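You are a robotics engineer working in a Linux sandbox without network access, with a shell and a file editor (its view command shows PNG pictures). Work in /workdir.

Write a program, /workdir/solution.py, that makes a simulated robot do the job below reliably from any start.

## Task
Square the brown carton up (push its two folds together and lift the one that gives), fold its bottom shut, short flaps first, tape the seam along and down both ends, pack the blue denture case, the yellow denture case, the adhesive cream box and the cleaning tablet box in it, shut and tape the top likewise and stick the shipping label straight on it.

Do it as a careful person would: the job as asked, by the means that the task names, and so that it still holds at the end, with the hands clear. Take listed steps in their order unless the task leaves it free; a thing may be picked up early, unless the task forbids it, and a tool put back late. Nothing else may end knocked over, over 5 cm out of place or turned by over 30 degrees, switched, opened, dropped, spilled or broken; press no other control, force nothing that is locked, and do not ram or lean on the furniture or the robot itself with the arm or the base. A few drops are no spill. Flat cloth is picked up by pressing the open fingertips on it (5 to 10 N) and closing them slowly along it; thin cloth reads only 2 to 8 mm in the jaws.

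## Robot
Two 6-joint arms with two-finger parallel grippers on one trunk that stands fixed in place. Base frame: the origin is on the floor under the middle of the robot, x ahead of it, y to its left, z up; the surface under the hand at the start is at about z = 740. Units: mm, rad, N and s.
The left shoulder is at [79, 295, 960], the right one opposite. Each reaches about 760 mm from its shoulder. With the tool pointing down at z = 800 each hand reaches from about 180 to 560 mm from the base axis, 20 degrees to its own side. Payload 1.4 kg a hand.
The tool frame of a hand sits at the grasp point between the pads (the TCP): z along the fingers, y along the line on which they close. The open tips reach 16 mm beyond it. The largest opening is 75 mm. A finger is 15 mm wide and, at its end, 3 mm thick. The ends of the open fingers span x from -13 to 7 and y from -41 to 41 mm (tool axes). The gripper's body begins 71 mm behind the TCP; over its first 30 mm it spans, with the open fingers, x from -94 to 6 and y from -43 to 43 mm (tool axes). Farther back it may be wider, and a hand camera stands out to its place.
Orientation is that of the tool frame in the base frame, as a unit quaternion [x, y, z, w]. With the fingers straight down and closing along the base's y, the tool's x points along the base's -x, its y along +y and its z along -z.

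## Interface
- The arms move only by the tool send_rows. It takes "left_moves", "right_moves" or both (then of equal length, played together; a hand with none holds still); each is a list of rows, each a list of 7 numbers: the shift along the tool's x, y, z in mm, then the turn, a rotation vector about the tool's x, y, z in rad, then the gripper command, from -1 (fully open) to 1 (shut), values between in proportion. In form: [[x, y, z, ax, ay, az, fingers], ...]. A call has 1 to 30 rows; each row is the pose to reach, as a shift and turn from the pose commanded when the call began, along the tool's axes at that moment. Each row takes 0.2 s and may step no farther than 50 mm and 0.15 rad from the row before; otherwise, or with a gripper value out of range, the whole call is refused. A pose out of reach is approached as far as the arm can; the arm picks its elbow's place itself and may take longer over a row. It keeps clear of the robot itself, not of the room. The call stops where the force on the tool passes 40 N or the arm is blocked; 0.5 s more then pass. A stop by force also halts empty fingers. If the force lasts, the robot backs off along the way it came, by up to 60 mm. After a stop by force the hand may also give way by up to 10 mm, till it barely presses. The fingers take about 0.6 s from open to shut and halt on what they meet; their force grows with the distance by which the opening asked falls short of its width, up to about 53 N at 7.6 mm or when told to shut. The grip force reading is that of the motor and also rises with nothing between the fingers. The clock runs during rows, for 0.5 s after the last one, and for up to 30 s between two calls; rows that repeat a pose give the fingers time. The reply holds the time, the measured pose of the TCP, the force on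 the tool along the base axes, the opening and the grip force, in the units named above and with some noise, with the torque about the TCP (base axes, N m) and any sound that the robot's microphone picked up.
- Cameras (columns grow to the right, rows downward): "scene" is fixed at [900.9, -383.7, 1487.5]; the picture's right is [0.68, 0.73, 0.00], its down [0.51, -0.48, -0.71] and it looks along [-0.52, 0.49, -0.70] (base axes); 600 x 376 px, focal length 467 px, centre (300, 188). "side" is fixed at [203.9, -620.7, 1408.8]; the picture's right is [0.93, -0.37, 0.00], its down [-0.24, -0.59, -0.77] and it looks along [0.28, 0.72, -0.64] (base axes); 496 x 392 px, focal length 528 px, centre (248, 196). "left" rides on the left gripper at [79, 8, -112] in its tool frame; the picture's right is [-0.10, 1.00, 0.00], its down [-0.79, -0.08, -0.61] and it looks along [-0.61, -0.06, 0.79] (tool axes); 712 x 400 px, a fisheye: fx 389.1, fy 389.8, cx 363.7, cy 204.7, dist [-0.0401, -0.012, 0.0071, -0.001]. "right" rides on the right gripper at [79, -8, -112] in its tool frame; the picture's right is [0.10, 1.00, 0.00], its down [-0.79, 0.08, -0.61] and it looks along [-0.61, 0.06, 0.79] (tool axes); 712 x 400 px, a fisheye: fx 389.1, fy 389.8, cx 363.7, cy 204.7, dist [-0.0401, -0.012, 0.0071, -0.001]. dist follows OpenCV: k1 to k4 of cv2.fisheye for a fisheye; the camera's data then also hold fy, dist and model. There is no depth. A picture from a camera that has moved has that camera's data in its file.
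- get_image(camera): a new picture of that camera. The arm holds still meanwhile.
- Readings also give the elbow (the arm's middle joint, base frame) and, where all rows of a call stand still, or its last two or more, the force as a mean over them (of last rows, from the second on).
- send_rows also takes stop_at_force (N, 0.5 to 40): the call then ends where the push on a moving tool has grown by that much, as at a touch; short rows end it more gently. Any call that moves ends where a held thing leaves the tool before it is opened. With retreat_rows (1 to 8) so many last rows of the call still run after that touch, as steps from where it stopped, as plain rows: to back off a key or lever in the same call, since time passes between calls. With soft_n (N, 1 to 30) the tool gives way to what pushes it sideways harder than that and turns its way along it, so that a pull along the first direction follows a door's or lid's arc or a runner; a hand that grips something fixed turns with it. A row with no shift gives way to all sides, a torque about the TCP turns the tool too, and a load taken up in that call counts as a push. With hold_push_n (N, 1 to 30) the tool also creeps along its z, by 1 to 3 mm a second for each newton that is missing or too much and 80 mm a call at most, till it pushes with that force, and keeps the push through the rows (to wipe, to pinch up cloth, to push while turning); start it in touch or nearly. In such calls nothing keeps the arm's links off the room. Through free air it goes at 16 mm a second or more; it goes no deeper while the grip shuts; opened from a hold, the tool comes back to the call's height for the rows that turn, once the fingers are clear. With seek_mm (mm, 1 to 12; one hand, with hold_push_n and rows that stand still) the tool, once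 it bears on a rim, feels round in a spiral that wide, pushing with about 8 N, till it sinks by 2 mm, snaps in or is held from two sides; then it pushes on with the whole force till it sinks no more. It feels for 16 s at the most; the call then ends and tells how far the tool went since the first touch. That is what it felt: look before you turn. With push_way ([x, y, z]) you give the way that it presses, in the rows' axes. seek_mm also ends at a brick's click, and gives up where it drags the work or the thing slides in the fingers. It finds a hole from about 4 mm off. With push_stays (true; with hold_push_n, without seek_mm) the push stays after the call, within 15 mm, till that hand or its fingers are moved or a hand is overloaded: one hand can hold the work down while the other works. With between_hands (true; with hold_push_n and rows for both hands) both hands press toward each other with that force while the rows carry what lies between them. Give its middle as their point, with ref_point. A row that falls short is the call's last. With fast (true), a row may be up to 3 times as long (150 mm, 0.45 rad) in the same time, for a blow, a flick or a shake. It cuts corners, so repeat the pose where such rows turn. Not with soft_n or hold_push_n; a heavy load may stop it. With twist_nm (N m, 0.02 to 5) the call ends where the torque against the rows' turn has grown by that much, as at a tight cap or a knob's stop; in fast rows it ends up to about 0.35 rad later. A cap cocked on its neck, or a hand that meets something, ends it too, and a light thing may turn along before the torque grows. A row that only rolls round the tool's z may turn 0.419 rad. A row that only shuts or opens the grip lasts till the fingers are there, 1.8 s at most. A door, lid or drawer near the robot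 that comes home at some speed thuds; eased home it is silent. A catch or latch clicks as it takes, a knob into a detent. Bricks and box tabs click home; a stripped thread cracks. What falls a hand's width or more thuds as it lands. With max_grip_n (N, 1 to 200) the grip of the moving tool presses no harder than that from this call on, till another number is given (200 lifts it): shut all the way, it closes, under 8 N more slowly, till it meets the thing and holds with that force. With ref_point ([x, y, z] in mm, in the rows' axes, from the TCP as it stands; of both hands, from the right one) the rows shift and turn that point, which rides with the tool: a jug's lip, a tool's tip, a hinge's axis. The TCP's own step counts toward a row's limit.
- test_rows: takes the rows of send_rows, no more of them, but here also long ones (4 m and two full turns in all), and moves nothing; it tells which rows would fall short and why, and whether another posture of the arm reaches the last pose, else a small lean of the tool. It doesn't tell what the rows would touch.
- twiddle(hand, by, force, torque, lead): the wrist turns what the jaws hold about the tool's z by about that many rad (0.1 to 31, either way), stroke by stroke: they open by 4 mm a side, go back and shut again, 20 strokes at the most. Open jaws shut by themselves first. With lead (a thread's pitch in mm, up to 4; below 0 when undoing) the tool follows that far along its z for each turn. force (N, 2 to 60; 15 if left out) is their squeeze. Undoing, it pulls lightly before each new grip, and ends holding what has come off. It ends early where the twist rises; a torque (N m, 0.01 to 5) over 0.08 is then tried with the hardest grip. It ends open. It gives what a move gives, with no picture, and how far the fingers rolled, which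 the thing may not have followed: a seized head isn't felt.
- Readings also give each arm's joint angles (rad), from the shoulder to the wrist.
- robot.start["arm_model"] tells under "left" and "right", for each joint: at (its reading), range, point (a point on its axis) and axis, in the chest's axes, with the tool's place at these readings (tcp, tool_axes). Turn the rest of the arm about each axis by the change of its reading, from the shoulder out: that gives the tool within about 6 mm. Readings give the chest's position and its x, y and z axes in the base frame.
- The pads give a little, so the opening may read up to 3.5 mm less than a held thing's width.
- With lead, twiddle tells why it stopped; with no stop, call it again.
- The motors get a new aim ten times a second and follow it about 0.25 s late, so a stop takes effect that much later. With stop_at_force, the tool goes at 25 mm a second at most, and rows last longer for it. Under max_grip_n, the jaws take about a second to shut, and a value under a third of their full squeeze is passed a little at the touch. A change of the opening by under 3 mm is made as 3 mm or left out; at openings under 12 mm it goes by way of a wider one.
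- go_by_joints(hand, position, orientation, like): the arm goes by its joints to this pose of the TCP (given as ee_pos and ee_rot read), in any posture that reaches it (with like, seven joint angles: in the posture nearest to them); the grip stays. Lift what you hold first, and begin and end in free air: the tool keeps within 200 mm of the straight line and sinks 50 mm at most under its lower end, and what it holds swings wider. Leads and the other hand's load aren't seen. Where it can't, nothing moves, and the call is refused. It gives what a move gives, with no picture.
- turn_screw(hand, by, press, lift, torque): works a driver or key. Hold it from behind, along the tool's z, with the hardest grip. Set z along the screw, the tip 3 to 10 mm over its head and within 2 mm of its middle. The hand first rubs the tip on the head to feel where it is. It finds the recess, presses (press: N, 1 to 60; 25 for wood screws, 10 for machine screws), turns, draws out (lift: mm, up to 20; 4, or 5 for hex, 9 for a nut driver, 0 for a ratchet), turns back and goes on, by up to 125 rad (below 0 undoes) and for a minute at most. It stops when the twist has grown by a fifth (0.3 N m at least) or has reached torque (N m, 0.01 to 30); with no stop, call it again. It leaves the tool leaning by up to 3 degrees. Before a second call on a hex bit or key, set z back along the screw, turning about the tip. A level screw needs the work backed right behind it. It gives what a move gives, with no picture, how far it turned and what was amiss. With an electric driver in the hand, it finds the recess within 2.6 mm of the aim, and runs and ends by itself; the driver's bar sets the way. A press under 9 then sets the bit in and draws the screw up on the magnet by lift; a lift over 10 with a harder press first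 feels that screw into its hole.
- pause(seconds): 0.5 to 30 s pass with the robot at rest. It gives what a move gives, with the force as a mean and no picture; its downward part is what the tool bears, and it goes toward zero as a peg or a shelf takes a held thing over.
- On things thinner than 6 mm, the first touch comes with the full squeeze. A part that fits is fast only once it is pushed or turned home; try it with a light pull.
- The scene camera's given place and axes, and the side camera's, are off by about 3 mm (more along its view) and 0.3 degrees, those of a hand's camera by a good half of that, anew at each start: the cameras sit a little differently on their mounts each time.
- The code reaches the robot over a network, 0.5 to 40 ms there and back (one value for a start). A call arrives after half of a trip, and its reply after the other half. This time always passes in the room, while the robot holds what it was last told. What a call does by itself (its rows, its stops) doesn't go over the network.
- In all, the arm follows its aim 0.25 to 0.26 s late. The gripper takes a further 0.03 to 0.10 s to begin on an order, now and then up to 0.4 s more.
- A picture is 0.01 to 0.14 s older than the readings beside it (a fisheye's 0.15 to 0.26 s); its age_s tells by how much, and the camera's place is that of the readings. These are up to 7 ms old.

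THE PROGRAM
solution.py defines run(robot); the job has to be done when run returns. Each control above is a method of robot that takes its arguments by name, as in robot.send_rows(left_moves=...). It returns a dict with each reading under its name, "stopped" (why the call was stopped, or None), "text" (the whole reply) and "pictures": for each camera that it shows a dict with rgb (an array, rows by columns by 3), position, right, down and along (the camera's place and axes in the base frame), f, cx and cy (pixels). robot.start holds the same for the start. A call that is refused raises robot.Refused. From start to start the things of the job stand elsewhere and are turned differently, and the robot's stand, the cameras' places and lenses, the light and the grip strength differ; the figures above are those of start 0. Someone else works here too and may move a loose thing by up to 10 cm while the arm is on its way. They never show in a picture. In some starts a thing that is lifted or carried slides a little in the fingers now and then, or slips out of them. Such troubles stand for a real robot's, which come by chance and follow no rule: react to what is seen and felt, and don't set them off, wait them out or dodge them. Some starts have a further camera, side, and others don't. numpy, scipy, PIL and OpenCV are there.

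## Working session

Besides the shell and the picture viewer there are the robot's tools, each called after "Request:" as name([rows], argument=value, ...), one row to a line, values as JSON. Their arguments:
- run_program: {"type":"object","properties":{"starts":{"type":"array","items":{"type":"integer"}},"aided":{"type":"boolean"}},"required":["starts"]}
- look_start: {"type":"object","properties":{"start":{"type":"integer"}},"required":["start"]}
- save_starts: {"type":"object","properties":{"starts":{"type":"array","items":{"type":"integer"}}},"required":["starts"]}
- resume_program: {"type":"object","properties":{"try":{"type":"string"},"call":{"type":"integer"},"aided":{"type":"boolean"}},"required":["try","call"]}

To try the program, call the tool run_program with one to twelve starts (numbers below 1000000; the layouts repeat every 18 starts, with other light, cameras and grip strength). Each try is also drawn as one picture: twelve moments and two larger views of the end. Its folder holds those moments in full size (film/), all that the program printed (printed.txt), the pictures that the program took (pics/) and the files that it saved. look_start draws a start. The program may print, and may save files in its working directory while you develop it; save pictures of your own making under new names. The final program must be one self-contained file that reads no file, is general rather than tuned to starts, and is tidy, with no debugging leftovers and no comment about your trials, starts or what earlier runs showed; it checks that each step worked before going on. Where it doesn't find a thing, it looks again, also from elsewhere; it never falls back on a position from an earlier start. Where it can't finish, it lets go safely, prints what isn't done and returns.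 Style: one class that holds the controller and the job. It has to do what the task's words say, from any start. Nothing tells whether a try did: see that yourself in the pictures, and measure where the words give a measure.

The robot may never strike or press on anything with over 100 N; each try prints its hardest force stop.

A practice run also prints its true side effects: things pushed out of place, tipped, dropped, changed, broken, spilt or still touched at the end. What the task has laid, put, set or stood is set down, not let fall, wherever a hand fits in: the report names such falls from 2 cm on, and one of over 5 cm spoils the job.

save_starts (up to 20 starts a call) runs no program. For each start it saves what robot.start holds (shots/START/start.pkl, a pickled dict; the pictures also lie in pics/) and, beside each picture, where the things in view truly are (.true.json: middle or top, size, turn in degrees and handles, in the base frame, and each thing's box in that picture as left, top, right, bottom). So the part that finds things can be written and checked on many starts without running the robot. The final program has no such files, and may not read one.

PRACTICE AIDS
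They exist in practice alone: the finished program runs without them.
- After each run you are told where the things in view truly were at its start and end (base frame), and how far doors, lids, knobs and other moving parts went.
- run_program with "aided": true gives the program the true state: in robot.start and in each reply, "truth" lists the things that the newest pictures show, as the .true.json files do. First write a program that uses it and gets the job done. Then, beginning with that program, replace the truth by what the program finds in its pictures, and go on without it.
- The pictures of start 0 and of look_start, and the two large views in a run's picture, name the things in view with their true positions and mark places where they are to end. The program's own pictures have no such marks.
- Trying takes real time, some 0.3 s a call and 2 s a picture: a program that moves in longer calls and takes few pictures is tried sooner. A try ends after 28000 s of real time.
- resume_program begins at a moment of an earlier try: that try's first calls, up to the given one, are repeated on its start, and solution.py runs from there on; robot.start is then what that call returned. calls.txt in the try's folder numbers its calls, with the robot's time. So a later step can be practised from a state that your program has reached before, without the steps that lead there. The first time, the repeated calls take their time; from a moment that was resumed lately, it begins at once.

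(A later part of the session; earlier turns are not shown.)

```bash
cd /workdir && cat f/00_head.py f/05_things.py
```

```text
"""Builds a flat carton, packs it, tapes it shut and labels it, with two soft arms.

Lengths are in mm, angles in degrees, forces in N. A pose is a pair of a place and axes, a box is a pose with half sizes.
The geometry takes any leading dimensions, so that whole paths, and many candidates for them, are worked out at once.
"""
import itertools

import cv2
import numpy as np
from scipy import ndimage
from scipy.spatial.transform import Rotation

rad, deg = np.radians, np.degrees
EX, EY, EZ = EYE = np.eye(3)
HANDS = ("left", "right")
SIDE = {"left": 1.0, "right": -1.0}
OTHER = {"left": "right", "right": "left"}
TABLE = 740.0

JOINT_LOW = np.array([-148, -88, 2, -88, 2, -118.0])
JOINT_HIGH = np.array([173, 118, 175, 88, 178, 118.0])
STIFFNESS = rad([80, 80, 80, 10, 10, 10])  # N m for each degree
FRICTION = np.array([0.35, 1.0, 0.8, 0.09, 0.1, 0.08])
MOST_TORQUE = np.array([5, 6, 5, 2.5, 2.5, 1.2])

# An arm's error: six joint offsets, its shift, its pitch, the wrist's softness, and its camera's shift and turn.
USUAL_ERROR = np.array([0, 0.6, 0, 1.0, 0, 0, 1, 0, 1, -0.8, 0.9, 0, 0, 0, 0, 0, 0])
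ERROR_SPREAD = np.array([0.4, 0.4, 0.4, 2.5, 2, 2.5, 2, 4, 1.5, 0.3, 0.2, 1.7, 1.7, 1.7, 0.17, 0.17, 0.17])

# Spheres (x, y, z, radius) in the tool's axes; a finger's y counts from its pad.
FINGER = np.array([(-3, 1.5, 14, 2), (5, 1.5, 14, 2), (-10, 3, 4, 3), (4, 3, 4, 3), (-19, 4, -6, 4), (3, 4, -6, 4), (-27, 6, -18, 6),
                   (1, 6, -18, 6), (-35, 8, -30, 8), (-1, 8, -30, 8), (-43, 14, -50, 14), (-7, 14, -50, 14), (-84, 14, -63, 12)])
PALM = np.array([(x, y, -77, 12) for x in (-83, -44, -5) for y in (-32, 0, 32)] + [(-44, 0, z, 31) for z in (-108, -132, -156, -180)]
                + [(x, 0, x / 7 - 134, 9) for x in range(-12, 70, 11)] + [(86, 0, -126, 21)])
TIP_SPHERES = 8
TIP, HEEL = np.array([0, 0, 16.0]), np.array([-5, 0, 16.0])
TRUNK = [(np.array(box[:3]), EYE, np.array(box[3:])) for box in (
    (0, 0, 825, 190, 440, 37), (0, 0, 1200, 40, 40, 400), (60, 300, 940, 52, 52, 85), (60, -300, 940, 52, 52, 85))]


def vec(*parts):
    return np.stack(np.broadcast_arrays(*parts), -1).astype(float)


def size(v):
    return np.linalg.norm(v, axis=-1)


def unit(v):
    return v / size(v)[..., None]


def times(amount, v):
    return np.asarray(amount)[..., None] * v


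def sin(angle):
    return np.sin(rad(angle))


def cos(angle):
    return np.cos(rad(angle))


def heading(v):
    return deg(np.arctan2(v[..., 1], v[..., 0]))


def wrap(angle, period=360):
    return (angle + period / 2) % period - period / 2


def turn(axis, angle):
    skew, angle = np.cross(EYE, np.asarray(axis)[..., None, :]), np.asarray(angle)[..., None, None]
    return EYE + sin(angle) * skew + (1 - cos(angle)) * (skew @ skew)


def spin(v):
    """The turn about v by its length."""
    return turn(v / (size(v)[..., None] + 1e-12), size(v))


def spun(axes):
    return deg(Rotation.from_matrix(axes.reshape(-1, 3, 3)).as_rotvec()).reshape(axes.shape[:-1])


def back(axes):
    return np.swapaxes(axes, -1, -2)


def apply(axes, v):
    return (axes @ np.asarray(v, float)[..., None])[..., 0]


def frame(z, y):
    z, y = np.broadcast_arrays(unit(z), y)
    y = unit(y - times((y * z).sum(-1), z))
    return np.stack([np.cross(y, z), y, z], -1)


def leaning(x, y, roll):
    """The tool pointing down, rolled about the vertical and then leant toward x and y."""
    return spin(vec(y, np.negative(x), 0)) @ turn(EZ, roll) @ frame(-EZ, EY)


def within(outer, inner):
    """A pose or box given in the axes of another pose."""
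    return (outer[0] + apply(outer[1], inner[0]), outer[1] @ inner[1], *inner[2:])


def inverse(pose):
    return -apply(back(pose[1]), pose[0]), back(pose[1])


def shifted(pose, by):
    return (pose[0] + by, *pose[1:])


def grown(box, by):
    return box[0], box[1], box[2] + by


def withdrawn(pose, by):
    """The tool drawn back along its fingers."""
    return pose[0] - times(by, pose[1][..., 2]), pose[1]


def tool_at(point, axes, spot=TIP):
    """The pose at which that spot of the tool lies on the point."""
    return point - apply(axes, spot), axes


def rows(path):
    """The path with as many places as axes, and at least one row."""
    shape = np.broadcast_shapes(path[0].shape[:-1], path[1].shape[:-2], (1,))
    return np.broadcast_to(path[0], shape + (3,)), np.broadcast_to(path[1], shape + (3, 3))


def row(path, index):
    places, axes = rows(path)
    return places[..., index, :], axes[..., index, :, :]


def joined(*paths):
    paths = [rows(path) for path in paths]
    lead = np.broadcast_shapes(*(path[0].shape[:-2] for path in paths))
    return tuple(np.concatenate([np.broadcast_to(path[k], lead + path[k].shape[-2 - k:]) for path in paths], -2 - k) for k in (0, 1))


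def least(*values):
    return np.min(np.broadcast_arrays(*values), 0)


def chain(hand, q):
    """The tool's pose, the axes behind joint 4, and the places of shoulder, elbow, joint 4 and wrist."""
    side = SIDE[hand]
    base = turn(EZ, -side * q[..., 0])
    points = [vec(60, 300 * side, 960) + 20 * base[..., 0]]
    for k, link in enumerate(((0, 0, 264), (-60, 0, 245), (0, 0, 74))):
        axes = base @ turn(EY, q[..., 1:k + 2].sum(-1))
        points.append(points[-1] + apply(axes, link))
    tool = axes @ turn(EX, side * (90 - q[..., 4])) @ turn(EZ, -side * q[..., 5])
    return (points[-1] + apply(tool, (44, 0, 166.3)), tool), axes, points


def solve(hand, pose):
    """The joint angles for a pose, and how much farther the arm could stretch."""
    side, forearm, crook = SIDE[hand], np.hypot(245, 60), deg(np.arctan2(60, 245))
    wrist = pose[0] - apply(pose[1], (44, 0, 166.3)) - vec(60, 300 * side, 960)
    axes = turn(EZ, -heading(wrist)) @ pose[1]
    lean, swing = (heading(axes[..., ::-2, 2]) + 30) % 360 - 30, deg(np.arcsin(np.clip(-axes[..., 1, 2], -1, 1)))
    roll = heading((turn(EX, -swing) @ turn(EY, -lean) @ axes)[..., 0])
    reach = vec(wrist[..., 2] - 74 * cos(lean), size(wrist[..., :2]) - 20 - 74 * sin(lean))
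    bend = deg(np.arccos(np.clip((size(reach) ** 2 - 264 ** 2 - forearm ** 2) / (2 * 264 * forearm), -1, 1)))
    upper = heading(reach) - heading(vec(264 + forearm * cos(bend), forearm * sin(bend)))
    q = vec(-side * heading(wrist), upper, bend + crook, lean - upper - bend - crook, 90 - side * swing, -side * roll)
    return q, 264 + forearm - size(reach)


def jacobian(hand, q, spot):
    """For each joint, how a spot of the tool shifts (m) and turns for each rad."""
    tool, axes, (shoulder, elbow, fourth, wrist) = chain(hand, q)
    side, point = SIDE[hand], tool[0] + apply(tool[1], spot)
    joints = [(-side * EZ, vec(60, 300 * side, 0)), (axes[..., 1], shoulder), (axes[..., 1], elbow), (axes[..., 1], fourth),
              (-side * axes[..., 0], wrist), (-side * tool[1][..., 2], wrist)]
    return np.stack([np.concatenate(np.broadcast_arrays(np.cross(axis, point - at) / 1000, axis), -1) for axis, at in joints], -2)


def sag(q, error):
    """How far the links stand from where the motors read, by their offsets and their weight."""
    lean, swing = q[..., 1:4].sum(-1), q[..., 4] - 90
    wrist = sin(lean) * (0.69 + 0.62 * cos(swing)), 0.62 * sin(swing) * cos(lean)
    elbow = wrist[0] + 4.5 * sin(q[..., 1] + q[..., 2] - 14)
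    soft = [error[10] * (0.37 * torque + 0.12 * np.tanh(torque / 0.05)) for torque in wrist]
    return error[:6] + vec(0, 0.03 * (elbow + 7.2 * sin(q[..., 1])), 0.03 * elbow, *soft, 0)


def mounting(error):
    pivot, axes = vec(60, 0, 960), turn(EY, error[9])
    return pivot + error[6:9] - axes @ pivot, axes


def true_pose(hand, q, error):
    return within(mounting(error), chain(hand, q + sag(q, error))[0])


def arm_error(hand, home, shares=0):
    """The error that is off the usual one by those shares of its spread. Its shift counts at the tool, in the home posture."""
    error = USUAL_ERROR + ERROR_SPREAD * shares
    error[6:9] += error[6:9] + chain(hand, home)[0][0] - true_pose(hand, home, error)[0]
    return error


def motor_angles(hand, pose, error):
    """What the motors read at a true pose, and the margin to the nearest limit."""
    q, spare = solve(hand, within(inverse(mounting(error)), pose))
    q = q - sag(q - error[:6], error)
    return q, np.minimum(np.minimum(q - JOINT_LOW, JOINT_HIGH - q).min(-1), spare / 2)


def box_gap(spheres, box):
    """For each pose and sphere, its distance from the box."""
    local = np.abs((spheres[0] - np.asarray(box[0])[..., None, :]) @ box[1]) - box[2]
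    return size(np.maximum(local, 0)) + np.minimum(local.max(-1), 0) - spheres[1]


def sphere_gap(one, other):
    square = (one[0] ** 2).sum(-1)[..., None] + (other[0] ** 2).sum(-1)[..., None, :] - 2 * one[0] @ back(other[0])
    return (np.sqrt(np.maximum(square, 0)) - one[1][:, None] - other[1]).min((-1, -2))


def all_of(spheres):
    """The spheres of a whole path as one set."""
    return spheres[0].reshape(1, -1, 3), np.resize(spheres[1], spheres[0].size // 3)


def search(score, *bounds, rounds=8, crowd=96):
    """The parameters within the bounds that score highest, and that score. score gets a column of values for each."""
    low, high = np.array(bounds, float).T
    chance = np.random.default_rng(0)
    tried = chance.uniform(low, high, (4 * crowd, len(low)))
    scores = score(*tried.T[..., None])
    for _ in range(rounds):
        top = np.argsort(-scores)[:crowd // 6]
        tried, scores = tried[top], scores[top]
        parents = tried[chance.integers(len(top), size=crowd) ** 2 // len(top)]
        spread = (0.7 * tried.std(0) + 0.02 * (high - low)) * chance.uniform(0.1, 1, (crowd, 1))
        new = np.clip(parents + spread * chance.normal(size=parents.shape), low, high)
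        tried, scores = np.vstack([tried, new]), np.r_[scores, score(*new.T[..., None])]
    return tried[scores.argmax()], scores.max()


def hinge(facing, angle):
    """The hinge of the upper flap on the wall that faces that way, folded in by the angle: x out of the flap, z to its rim."""
    return within((0, turn(EZ, facing)), (vec(70, 0, 48) if facing % 180 else vec(95, 0, 44.5), turn(EY, np.negative(angle))))


def flap(carton, facing, angle):
    return within(within(carton, hinge(facing, angle)), (vec(0, 0, 35), EYE, vec(1.75, 95 if facing % 180 else 67, 35)))


def on_flap(carton, facing, angle, along, out):
    return within(within(carton, hinge(facing, angle)), (vec(3, along, out), EYE))[0]


def flap_grip(carton, facing, angle, slant, along, out=52, side=-1):
    """The jaws round a flap, the fingers slanting along its hinge. side tells which way round they are."""
    return within(within(carton, hinge(facing, angle)), (vec(0, along, out), frame(vec(0, sin(slant), -cos(slant)), times(np.sign(side), EX))))


def across_seam(carton, along, out=0, up=0, lean=38):
    """The right hand's fingers lying across the seam, or drawn out from there, to keep the long flaps down."""
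    return within(carton, tool_at(vec(along, 16 - out, 46 + up), frame(vec(0, sin(lean), -cos(lean)), EX), HEEL))


def body(carton, above=48):
    """The carton's box from the table up to that height over its middle."""
    below = carton[0][..., 2] - TABLE
    return within(carton, (vec(0, 0, (above - below) / 2), EYE, vec(97, 72, (above + below) / 2)))


# The tape gun's axes: x toward its roller, y toward its roll, z up as it lies.
ROLLER = vec(142, -47, 0)
GUN_WEIGHT = 4.7
GUN_SPHERES = np.array([(x, -15, 0, 18) for x in (-140, -112, -84, -56)] + [(35, 12, 0, 56), (-20, -15, -10, 22), (95, -30, -22, 12), (125, -25, 0, 14)]
                       + [(142, -47, z, 13) for z in (-17, 0, 17)])


# The roller's way over the carton: along, up, the gun's slope, and its push along and up.
SEAM = np.array([(-135, 70, 82, 0, 0), (-116, -20, 82, 0, 0), (-109, -10, 82, 1.5, 0), (-109, 42, 88, 4.5, 0),
                 (-112, 46, 88, 0, 0), (-110, 68, 88, 0, 0), (-86, 68, 88, 0, 0), (-76, 61, 88, 0, -1), (-40, 62, 85, 0, -5), (86, 62, 42, 0, -6),
                 (97, 66, 40, 0, 0), (116, 62, 38, 0, 0), (116, 40, 38, 0, 0), (109, 30, 38, -1.5, 0), (109, -10, 38, -4.5, 0), (112, -14, 62, -4, 0)])


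def gun_grip(facing):
    """The jaws round the gun's handle, with the hand's camera toward the roller (1) or away from it (-1)."""
    return vec(-52 + 8 * facing, -15, -7), frame(-EZ, -facing * EY)


def gun_on(carton, along, up, slope, across=0, yaw=0, tilt=0):
    """The gun with its roller at that place in the plane of the seam."""
    return within(carton, tool_at(vec(along, across, up), spin(vec(tilt, 0, yaw)) @ frame(EY, vec(-sin(slope), 0, cos(slope))), ROLLER))


GOODS = {"blue denture case": vec(78, 58, 36), "yellow denture case": vec(78, 58, 36), "cleaning tablet box": vec(70, 45, 34),
         "adhesive cream box": vec(105, 30, 24)}
# Where each lies in the carton: along, across, the height under it, its turn, and its play lengthwise.
SLOTS = dict(zip(GOODS, ((53, 0, -42, 90, 20), (-28, -29, -42, 0, 5), (-28, 34, -42, 0, 5), (-17, 0, -6, 90, 5))))
SPREAD = -15
FOOTPRINT = np.array([(x, y, 15, 0) for x in (-97, -48, 0, 48, 97) for y in (-72, -24, 24, 72)])
CORNERS = vec(*np.meshgrid((-1, 1), (-1, 1), (-1, 1), indexing="ij")).reshape(8, 3)


def spheres_at(path, spheres):
    return path[0][..., None, :] + spheres[:, :3] @ back(path[1]), spheres[:, 3]


def walls(carton):
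    """The open carton's sides and flaps."""
    return [box for facing in (0, 90, 180, 270) for box in (
        within(within(carton, hinge(facing, 0)), (vec(1, 0, -48), EYE, vec(2, 97 if facing % 180 else 72, 48))), flap(carton, facing, SPREAD * (facing % 180 > 0)))]


def resting(place, axes, half):
    """A tilted box with its lowest corner at the place's height."""
    return place + times(apply(np.abs(axes), half)[..., 2], EZ), axes


def label_grip(label, pitch, yaw, side, back=0):
    """The jaws above and below the label's near end. The label's x points to its far end."""
    return within(label, tool_at(vec(-41 - back, 0, 0), turn(EY, pitch) @ turn(EZ, yaw) @ frame(EX, times(np.sign(side), EZ))))


# What stands round the work, in the axes of the bench: the room's wall, its door's lever and the leaflet on its easel.
FURNITURE = {"wall": (vec(0, 898, 400), EYE, vec(2000, 500, 1000)), "lever": (vec(-355, 385, 281), EYE, vec(80, 28, 18)),
             "leaflet": within((vec(329, 75, 133), turn(EY, 35)), (vec(100, 0, 0), EYE, vec(108, 216, 168)))}
BENCH_EDGE = -165
# The edges of the bench and of the mat on it: their ends, and the direction across them.
BENCH_RIMS = [(np.linspace(*ends, 30), across) for *ends, across in (
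    ((-165, -410, 0), (-165, -10, 0), EX), ((-165, 0, 0), (-165, 400, 0), EX), ((-160, -420, 0), (440, -420, 0), EY),
    ((-160, 405, 0), (340, 405, 0), EY), ((447, -410, 0), (447, -140, 0), EX))]


def level(x, y, yaw, z=TABLE):
    return vec(x, y, z), turn(EZ, yaw)


def panels(carton, shear=0, upper=(0, 0, 0, 0), lower=(0, 0, 0, 0)):
    """The walls and flaps of a carton that is out of square by the shear, with the flaps folded in by those angles."""
    boxes = []
    for facing, *angles in zip((0, 90, 180, 270), upper, lower):
        long = facing % 180 > 0
        wall = within(carton, (turn(EZ, facing + shear * long)[..., 0] * (70 if long else 95), turn(EZ, facing + shear * (not long))))
        boxes.append(within(wall, (vec(1.75, 0, 0), EYE, vec(1.75, 95 if long else 70, 48))))
        for end, angle in zip((1, -1), angles):
            crease = within(wall, (vec(0, 0, end * (48 if long else 44.5)), turn(EY, -end * np.asarray(angle))))
            boxes.append(within(crease, (vec(1.75, 0, 35 * end), EYE, vec(1.75, 95 if long else 64, 35))))
    return boxes


def lying(x, y, yaw, shear=0):
    """The carton on a long wall, with its bottom toward the robot."""
    return within(level(x, y, yaw, TABLE + 3.5 + 70 * cos(shear)), (np.zeros(3), frame(-EX, EZ)))


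def flat_panels(x, y, yaw, up=0):
    return panels(shifted(lying(x, y, yaw, -88), times(up, EZ)), -88)


# The boxes that bear each thing's colour, and the height at which it lies.
CASE = [(np.zeros(3), EYE, vec(*half, 18)) for half in ((39, 19), (35.5, 25.5), (29, 29))]
SHAPES = {"gun": ([(vec(x, -15.5, -3), EYE, vec(16, 10.5, 17)) for x in (-137, -106, -74, -43)]
                  + [(vec(35, 12, 26), turn(EZ, yaw), vec(35, 14.5, 1)) for yaw in (0, 45, 90, 135)], 29),
          "label": ([(np.zeros(3), EYE, vec(57, 38, 0.3))], 75), "blue denture case": (CASE, 18), "yellow denture case": (CASE, 18),
          "cleaning tablet box": ([(np.zeros(3), EYE, vec(35, 22.5, 17))], 17), "adhesive cream box": ([(11.5 * EZ, EYE, vec(52.5, 15, 0.5))], 12)}


def shape(name, pose):
    return [within(pose, box) for box in SHAPES[name][0]]
```

```bash
cd /workdir && cat f/10_see.py f/20_arm.py
```

```text
# Colours as ranges: the least and most hue, the least and most saturation, the least brightness, and their worth.
WHITE = (-99, 399, -1, 0.16, 2.1, 1)
COLOURS = {"carton": [(20, 46, 0.25, 0.5, 0.2, 1), (20, 60, 0.4, 2, 0.2, 0)], "tape": [(20, 48, 0.5, 2, 0.2, 1)], "gun": [(-15, 14, 0.42, 2, 0.3, 1)],
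           "label": [WHITE], "blue denture case": [(195, 230, 0.36, 2, 0.3, 1)], "yellow denture case": [(34, 62, 0.52, 2, 0.5, 1)],
           "cleaning tablet box": [(236, 295, 0.11, 2, 0.4, 1)], "adhesive cream box": [WHITE, (110, 185, 0.12, 2, 1, 1)]}
CARD = vec(2.36, 2, 1.5)
# A finger's and the palm's corners, as the hand's own camera sees them.
FINGER_RIM = np.array([(x, y, z) for x, z, thick in ((7, 16, 3), (-5, 16, 3), (7, -45, 26), (7, -62, 26), (-55, -42, 26), (-97, -56, 26)) for y in (-1, thick)])
PALM_RIM = np.array([(x, y, z) for x in (-97, 6) for y in range(-45, 46, 10) for z in (-64, -88)])
LENS = vec(79, 0, -112)


def aimed(target, far, axes, off=25):
    """The tool's pose at which its camera has the target that far away, and that far off the fingers' line."""
    return tool_at(target, axes, LENS + times(far, vec(-sin(off), 0, cos(off))))


def camera_pose(picture):
    return vec(*picture["position"]), vec(*(picture[axis] for axis in ("right", "down", "along")))


def sharpened(rgb):
    """The picture with each pixel on the light or the dark side of an edge, not between."""
    rgb = np.float32(cv2.GaussianBlur(rgb, (0, 0), 0.8))
    light, dark = cv2.dilate(rgb, None), cv2.erode(rgb, None)
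    return np.uint8(np.where((2 * rgb - light - dark).sum(-1, keepdims=True) > 0, light, dark))


def view_of(camera, picture):
    rgb = np.asarray(picture["rgb"])
    return dict(camera=camera, rgb=rgb, planes=cv2.split(sharpened(rgb)), clear=np.ones(rgb.shape[:2], np.uint8), pose=camera_pose(picture),
                focal=vec(picture["f"], picture.get("fy", picture["f"])), centre=vec(picture["cx"], picture["cy"]), bend=picture.get("dist"))


def to_pixels(view, points):
    local = (points - view["pose"][0]) @ view["pose"][1]
    off = size(local[..., :2]) + 1e-9
    angle = np.minimum(np.arctan2(off, local[..., 2]), 1.5)
    out = np.tan(angle) if view["bend"] is None else angle * np.polyval([*view["bend"][::-1], 1], angle ** 2)
    return view["centre"] + view["focal"] * times(out / off, local[..., :2])


def to_rays(view, pixels):
    """The pixels' directions in the camera's axes."""
    flat = (pixels - view["centre"]) / view["focal"]
    out = size(flat) + 1e-9
    angle = np.arctan(out)
    for _ in range(0 if view["bend"] is None else 6):
        angle = out / np.polyval([*view["bend"][::-1], 1], angle ** 2)
    return np.concatenate([times(np.sin(angle) / out, flat), np.cos(angle)[..., None]], -1)


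def sample(image, pixels):
    return ndimage.map_coordinates(image, [pixels[..., 1], pixels[..., 0]], np.float32, order=1)


def colour(view, pixels):
    return np.stack([sample(plane, pixels) for plane in view["planes"]], -1)


def cover_hull(view, points):
    hull = cv2.convexHull(to_pixels(view, points).astype(np.int32))
    cv2.polylines(cv2.fillConvexPoly(view["clear"], hull, 0), [hull], True, 0, 9)


def cover_spheres(view, centres, radii):
    radii = view["focal"][0] * 1.1 * np.minimum(radii / size(centres - view["pose"][0]), 1)
    for centre, radius in zip(to_pixels(view, centres).astype(int).tolist(), radii):
        cv2.circle(view["clear"], centre, int(radius), 0, -1)


def likeness(rgb, name):
    """From -1 to 1, how much these colours, in shares of grey, are that thing's."""
    hue, saturation, brightness = np.moveaxis(cv2.cvtColor(np.float32(rgb).reshape(1, -1, 3), cv2.COLOR_RGB2HSV).reshape(rgb.shape), -1, 0)
    hue = (hue + 40) % 360 - 40
    return np.max([least((hue - first) / 4, (last - hue) / 4, (saturation - pale) / 0.04, (deep - saturation) / 0.04, (brightness / dark - 1) / 0.15, worth)
                   for first, last, pale, deep, dark, worth in COLOURS[name]], 0).clip(-1)


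def entry(eye, rays, box):
    """At which share of each ray the box begins, and across which of its axes."""
    start, half = (np.float32(v)[..., None] for v in (apply(back(box[1]), eye - box[0]), box[2]))
    pace = 1 / (np.float32(back(box[1])) @ np.float32(rays.T) + 1e-9)
    middle, depth = -start * pace, half * abs(pace)
    near, far = np.moveaxis(middle - depth, -2, 0), np.moveaxis(middle + depth, -2, 0)
    first, last = np.maximum(np.maximum(*near[:2]), near[2]), np.minimum(np.minimum(*far[:2]), far[2])
    return np.where((first < last) & (first > 0), first, np.inf), (first == near[1]) + np.uint8(2) * (first == near[2])


def faces(eye, rays, boxes):
    """For each ray, a number for the face that it meets first, or 0."""
    nearest, face = np.float32(np.inf), np.uint8(0)
    for k, box in enumerate(boxes):
        share, axis = entry(eye, rays, box)
        nearest, face = np.minimum(share, nearest), np.where(share < nearest, axis + np.uint8(3 * k + 1), face)
    return face


def matches(views):
    """Rows of two views' numbers and a ray of each toward what seems the same spot."""
    sift, seen, found = cv2.SIFT_create(1000, contrastThreshold=0.02), [], []
    for i, view in enumerate(views):
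        keys, marks = sift.detectAndCompute(cv2.cvtColor(view["rgb"], cv2.COLOR_RGB2GRAY), cv2.erode(view["clear"], np.ones((7, 7))))
        if len(keys) > 9:
            marks, rays = np.sqrt(marks / marks.sum(1, keepdims=True)), to_rays(view, np.array([key.pt for key in keys]) - 0.25)
            for j, other_marks, other_rays in seen:
                apart = 1 - marks @ other_marks.T
                best, two = apart.argmin(1), np.partition(apart, 1, 1)[:, :2]
                sure = (apart.argmin(0)[best] == np.arange(len(marks))) & (two[:, 0] < 0.64 * two[:, 1])
                found.append(np.c_[np.full((len(rays), 2), (i, j)), rays, other_rays[best]][sure][::sure.sum() // 60 + 1])
            seen.append((i, marks, rays))
    return np.vstack(found)


def crossing(eyes, axes, pairs):
    """By how many pixels the paired rays miss each other, and whether they meet at a likely place."""
    i, j = pairs[:, :2].T.astype(int)
    one, other, base = np.einsum("nij,nj->ni", axes[i], pairs[:, 2:5]), np.einsum("nij,nj->ni", axes[j], pairs[:, 5:]), eyes[j] - eyes[i]
    normal = np.cross(one, other)
    square = (normal ** 2).sum(1) + 1e-9
    far = np.array([(np.cross(base, ray) * normal).sum(1) / square for ray in (other, one)])
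    return 390 * (normal * base).sum(1) / np.sqrt(square) / (np.hypot(*far) + 1e-9), (far > 80).all(0) & (far < 1200).all(0) & (square > 0.01)


class Packer:
    """The controller of both arms, and the job."""

    def __init__(self, robot):
        self.robot, self.now = robot, robot.start
        self.home = {hand: self.angles(hand) for hand in HANDS}
        self.error = {hand: arm_error(hand, self.home[hand]) for hand in HANDS}
        self.sent = {hand: self.reading(hand) for hand in HANDS}
        self.goal = {hand: self.pose(hand) for hand in HANDS}
        self.opening = {hand: min(self.now[hand + "_opening"], 75) for hand in HANDS}
        self.bias = {hand: np.zeros(6) for hand in HANDS}
        self.drag = {hand: np.zeros(6) for hand in HANDS}
        self.push = {hand: (np.zeros(3), TIP) for hand in HANDS}
        self.rub = {hand: np.zeros(3) for hand in HANDS}
        self.weight = {hand: (np.zeros(3), TIP) for hand in HANDS}
        self.carried = {hand: np.zeros((0, 4)) for hand in HANDS}
        self.mount = {hand: within(inverse(chain(hand, self.home[hand])[0]), camera_pose(self.now["pictures"][hand])) for hand in HANDS}
        self.offset = {camera: np.zeros(3) for camera in self.now["pictures"] if camera not in HANDS}
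        self.grey, self.things, self.heard = {}, {}, ""
        self.bench = level(420, 110, 0)

    # The arms

    def call(self, name, **arguments):
        self.now = {**self.now, **getattr(self.robot, name)(**arguments)}
        self.heard += "".join(line for line in self.now["text"].splitlines() if line.startswith("heard"))
        self.noted(name, arguments)  #DEV

    def reading(self, hand):
        return vec(*self.now[hand + "_ee_pos"]), Rotation.from_quat(self.now[hand + "_ee_rot"]).as_matrix()

    def angles(self, hand):
        return deg(np.delete(self.now[hand + "_joint angles"], 2))

    def lag(self, hand):
        return solve(hand, self.sent[hand])[0] - self.angles(hand)

    def link_angles(self, hand):
        """The motors' angles, less what the gears give under the load."""
        lag = self.lag(hand)
        return self.angles(hand) - 0.04 * lag - vec(0.12, 0, 0, 0, 0, 0) * np.tanh(10 * lag)

    def pose(self, hand):
        return true_pose(hand, self.link_angles(hand), self.error[hand])

    def point(self, hand, spot=TIP):
        return within(self.pose(hand), (spot, EYE))[0]

    def behind(self, hand):
        return size(self.pose(hand)[0] - self.goal[hand][0])

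    def torque(self, hand, q, load):
        return apply(jacobian(hand, q, load[1])[..., :3], load[0])

    def felt(self, hand, spot=TIP):
        """The force that the tool exerts at that spot, besides bearing what it holds."""
        q = self.angles(hand)
        torque = STIFFNESS * self.lag(hand) - self.torque(hand, q, self.weight[hand]) - FRICTION * self.drag[hand]
        return np.linalg.lstsq(jacobian(hand, q, spot)[:, :3] / FRICTION[:, None], torque / FRICTION, rcond=None)[0]

    def resume(self, hand):
        """Makes the pose where the hand stands its command again."""
        place, axes = self.sent[hand] = self.reading(hand)
        try:
            self.call("go_by_joints", hand=hand, position=place.tolist(), orientation=Rotation.from_matrix(axes).as_quat().tolist())
        except self.robot.Refused:
            pass
        self.goal[hand], self.bias[hand] = self.pose(hand), np.zeros(6)

    def send(self, paths, **options):
        """Plays the paths' rows, each led by as much as friction and loads hold the arm back."""
        commands = {}
        for hand, path in paths.items():
            q = motor_angles(hand, joined(self.goal[hand], path), self.error[hand])[0]
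            drags = []
            for change in np.diff(q, axis=0):
                self.drag[hand] = np.clip(self.drag[hand] + change / 0.2, -1, 1)
                drags.append(self.drag[hand])
            before = solve(hand, self.sent[hand])[0]
            loads = self.weight[hand], (self.push[hand][0] + self.rub[hand], self.push[hand][1])
            lead = self.bias[hand] + sum(self.torque(hand, q, load) for load in loads) / STIFFNESS
            lead += 0.7 * FRICTION / STIFFNESS * np.array(drags[:1] + drags)
            lead += times(np.linspace(1, 0, len(q)) ** 2, before - q[0] - lead[0])
            commands[hand], self.goal[hand] = np.clip(q + lead, JOINT_LOW + 0.3, JOINT_HIGH - 0.3), row(path, -1)
        poses = [chain(hand, q)[0] for hand, q in commands.items()]
        strides = np.max([np.maximum(size(np.diff(p, axis=0)) / 45, size(spun(back(R[:-1]) @ R[1:])) / 8) for p, R in poses], 0)
        marks = np.concatenate([k + np.arange(1, n + 1) / n for k, n in enumerate(strides.astype(int) + 1)])
        for part in np.array_split(marks, -(-len(marks) // 30)):
            moves = {}
            for hand, q in commands.items():
                path = chain(hand, vec(*(np.interp(part, np.arange(len(q)), joint) for joint in q.T)))[0]
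                place, axes = within(inverse(self.sent[hand]), path)
                moves[hand + "_moves"] = np.c_[place, rad(spun(axes)), np.full(len(part), 1 - self.opening[hand] / 37.5)].tolist()
                self.sent[hand] = row(path, -1)
            self.call("send_rows", **moves, **options)
            if self.now["stopped"] or "out of reach" in self.now["text"]:
                let_go = "left the tool" in self.now["text"]
                for hand in paths:
                    self.resume(hand)
                reached = sum(size(rows(path)[0] - self.goal[hand][0]) for hand, path in paths.items()).argmin()
                return let_go and self.send({hand: row(path, slice(reached, None)) for hand, path in paths.items()}, **options)
        return True

    def spaced(self, paths, step):
        """The paths from the hands' goals on, with equal numbers of rows at most one step apart."""
        count = max(len(rows(path)[0]) for path in paths.values())
        ways = {hand: joined(self.goal[hand], row(path, np.minimum(np.arange(count), len(rows(path)[0]) - 1))) for hand, path in paths.items()}
        legs = {hand: (np.diff(p, axis=0), spun(R[1:] @ back(R[:-1]))) for hand, (p, R) in ways.items()}
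        steps = np.max([np.maximum(size(shift) / step, size(swing) / min(step / 2.5, 7)) for shift, swing in legs.values()], 0).astype(int) + 1
        leg, share = np.repeat(np.arange(count), steps), np.concatenate([np.arange(1, n + 1) / n for n in steps])
        return {hand: (p[leg] + times(share, legs[hand][0][leg]), spin(times(share, legs[hand][1][leg])) @ R[leg]) for hand, (p, R) in ways.items()}

    def move(self, step=15, **paths):
        return self.send(self.spaced(paths, step))

    def correct(self, hand):
        """Leads the arm on by what it still lacks of its goal; while it pushes, only by a force across the push."""
        q, (force, spot) = self.link_angles(hand), self.push[hand]
        lack = motor_angles(hand, self.goal[hand], self.error[hand])[0] - q
        if force.any():
            motion, plane = jacobian(hand, q, spot)[:, :3], np.linalg.svd(force[None])[2][1:]
            motion = motion @ plane.T
            rub = plane @ self.rub[hand] + 0.7 * np.linalg.solve(motion.T @ (motion / STIFFNESS[:, None]), lack @ motion)
            self.rub[hand] = rub @ plane / max(1, size(rub) / 12)
        else:
            torque = STIFFNESS * (self.bias[hand] + 0.8 * lack)
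            self.bias[hand] = torque / max(1, *np.abs(torque / MOST_TORQUE)) / STIFFNESS

    def settle(self, *hands, rounds=2):
        for _ in range(rounds):
            for hand in hands:
                self.correct(hand)
            self.send({hand: self.goal[hand] for hand in hands})

    def follow(self, step=8, **paths):
        """Goes along the paths row by row, and corrects the arms after each. It ends where one is held back."""
        paths = self.spaced(paths, step)
        for k in range(len(next(iter(paths.values()))[0])):
            if not self.send({hand: row(path, k) for hand, path in paths.items()}) or max(map(self.behind, paths)) > 25:
                say("BLOCKED", self.calls, *map(self.behind, paths))  #DEV
                if getattr(self, "strict", 0) and "truth" in self.now and type(self.robot).__name__ != "Fake": self.show("", "lr"); self.peek(); raise SystemError("blocked")  #DEV
                return False
            for hand in paths:
                self.correct(hand)
        return True

    def press(self, hand, force, spot=TIP):
        self.push[hand], self.rub[hand] = (np.array(force, float), spot), self.rub[hand] * np.any(force)

    def relax(self, *hands):
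        for hand in hands:
            self.push[hand], self.rub[hand], self.bias[hand] = (np.zeros(3), TIP), np.zeros(3), np.zeros(6)

    def jaws(self, hand, opening, **options):
        self.opening[hand] = opening
        self.send({hand: row(self.goal[hand], [0] * 5)}, **options)
        return self.now[hand + "_opening"]

    # Keeping clear

    def spheres(self, hand, path, opening=0):
        """Spheres that cover the arm along a path, the fingertips first, and its margin to the limits."""
        path = rows(path)
        q, margin = motor_angles(hand, path, self.error[hand])
        finger = FINGER + (0, opening / 2, 0, 0)
        tool = np.vstack([np.stack([finger, finger * (1, -1, 1, 1)], 1).reshape(-1, 4), PALM, self.carried[hand]])
        _, axes, (shoulder, elbow, fourth, wrist) = chain(hand, q + self.error[hand][:6])
        forearm = -230 * (axes @ turn(EY, -q[..., 3]))[..., 2]
        arm = [(wrist - 62 * axes[..., 0], 42), ((wrist + fourth) / 2 - 45 * axes[..., 0], 30), (elbow, 48), (0.4 * shoulder + 0.6 * elbow, 38)]
        arm += [(fourth + share * forearm, 43) for share in np.linspace(0, 1, 5)]
        links = np.stack([centre for centre, _ in arm], -2) + self.error[hand][6:9]
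        centres = np.concatenate([path[0][..., None, :] + tool[:, :3] @ back(path[1]), links], -2)
        return centres, np.r_[tool[:, 3], [radius for _, radius in arm]], margin

    def standing(self, hand):
        return self.spheres(hand, self.goal[hand], self.opening[hand])

    def room(self, *without):
        return TRUNK + [box for name, box in self.things.items() if name not in without]

    def gaps(self, spheres, boxes, arms=(), table=TABLE):
        """For each pose, the least distance from the limits, the table, the boxes and other arms."""
        return least(2.5 * spheres[2] - 5, (spheres[0][..., 2] - spheres[1]).min(-1) - table,
                     *(box_gap(spheres, box).min(-1) for box in boxes), *(sphere_gap(spheres, arm) - 6 for arm in arms))

    def slant_gaps(self, spheres, *boxes):
        """The same for boxes that the fingertips touch: near the tips, a small distance counts for more."""
        share = np.clip(size(spheres[0] - spheres[0][..., :4, :].mean(-2, keepdims=True)) / 150, 0.05, 1)
        return least(*((box_gap(spheres, box) / share)[..., TIP_SPHERES:].min(-1) for box in boxes))

    def plan_pair(self, arm, *bounds):
        """For each hand, the parameters at which arm gives it the best score, with its spheres clear of the other's."""
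        ways, others = {}, []
        for hand in HANDS * 2:
            def score(*way):
                spheres, own = arm(hand, *way)
                return own + least(30, *(sphere_gap(spheres, other).min(-1) for other in others)) - 30

            ways[hand], best = search(score, *bounds, crowd=64)
            others = [arm(hand, *ways[hand][:, None, None])[0]]
            say("pair", hand, ways[hand], best)  #DEV
        return ways

    def travel(self, hand, pose, opening=None, boxes=None):
        """Goes through free air, along a curve of the joints that keeps clear of everything."""
        opening = self.opening[hand] if opening is None else opening
        boxes, other = self.room() if boxes is None else boxes, [self.standing(OTHER[hand])]
        first, last = motor_angles(hand, joined(self.goal[hand], pose), self.error[hand])[0]

        def curve(bulge, count=19):
            t, bulge = np.linspace(0, 1, count)[:, None], vec(*bulge)
            q = first + (last - first) * t + 3 * t * (1 - t) * ((1 - t) * bulge[..., :6] + t * bulge[..., 6:])
            return true_pose(hand, np.clip(q, JOINT_LOW, JOINT_HIGH), self.error[hand])

        def score(*bulge):
            path = curve(bulge)
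            gaps = self.gaps(self.spheres(hand, path, max(opening, self.opening[hand])), boxes, other)
            run = np.cumsum(size(np.diff(path[0], axis=-2, prepend=path[0][..., :1, :])), -1)
            wanted = least(35, gaps[..., :1] + run / 4, gaps[..., -1:] + (run[..., -1:] - run) / 4)
            return (gaps - wanted).min(-1) - np.abs(vec(*bulge)).sum((-1, -2)) / 25 - run[..., -1] / 100

        bulge, best = np.zeros(12), score(*np.zeros((12, 1, 1)))[0]
        for reach in (20, 45, 80):
            if best < -9 - reach / 10:
                bulge, best = max((bulge, best), search(score, *[(-reach, reach)] * 12, crowd=48, rounds=10), key=lambda found: found[1])
        say("travel", hand, round(best), self.gaps(self.spheres(hand, curve(bulge), opening), boxes, other)[::3].round()) if best < -15 else 0  #DEV
        self.relax(hand)
        self.opening[hand] = opening
        path = curve(bulge, 41)
        count = int(np.maximum(size(np.diff(path[0], axis=0)) / 28, size(spun(path[1][1:] @ back(path[1][:-1]))) / 6).sum()) + 3
        return self.send({hand: row(curve(bulge, count), slice(1, None))})

    def park(self, hand):
        pose = vec(300, 330 * SIDE[hand], 1020), leaning(25, 0, 0)
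        if size(self.goal[hand][0] - pose[0]) > 20:
            self.travel(hand, pose)

    def travel_both(self, poses, opening):
        gaps = {hand: sphere_gap(self.spheres(hand, pose, opening), self.standing(OTHER[hand])).min() for hand, pose in poses.items()}
        first = max(gaps, key=gaps.get)
        if gaps[first] < 30:
            self.park(OTHER[first])
        for hand in first, OTHER[first]:
            self.travel(hand, poses[hand], opening)
```

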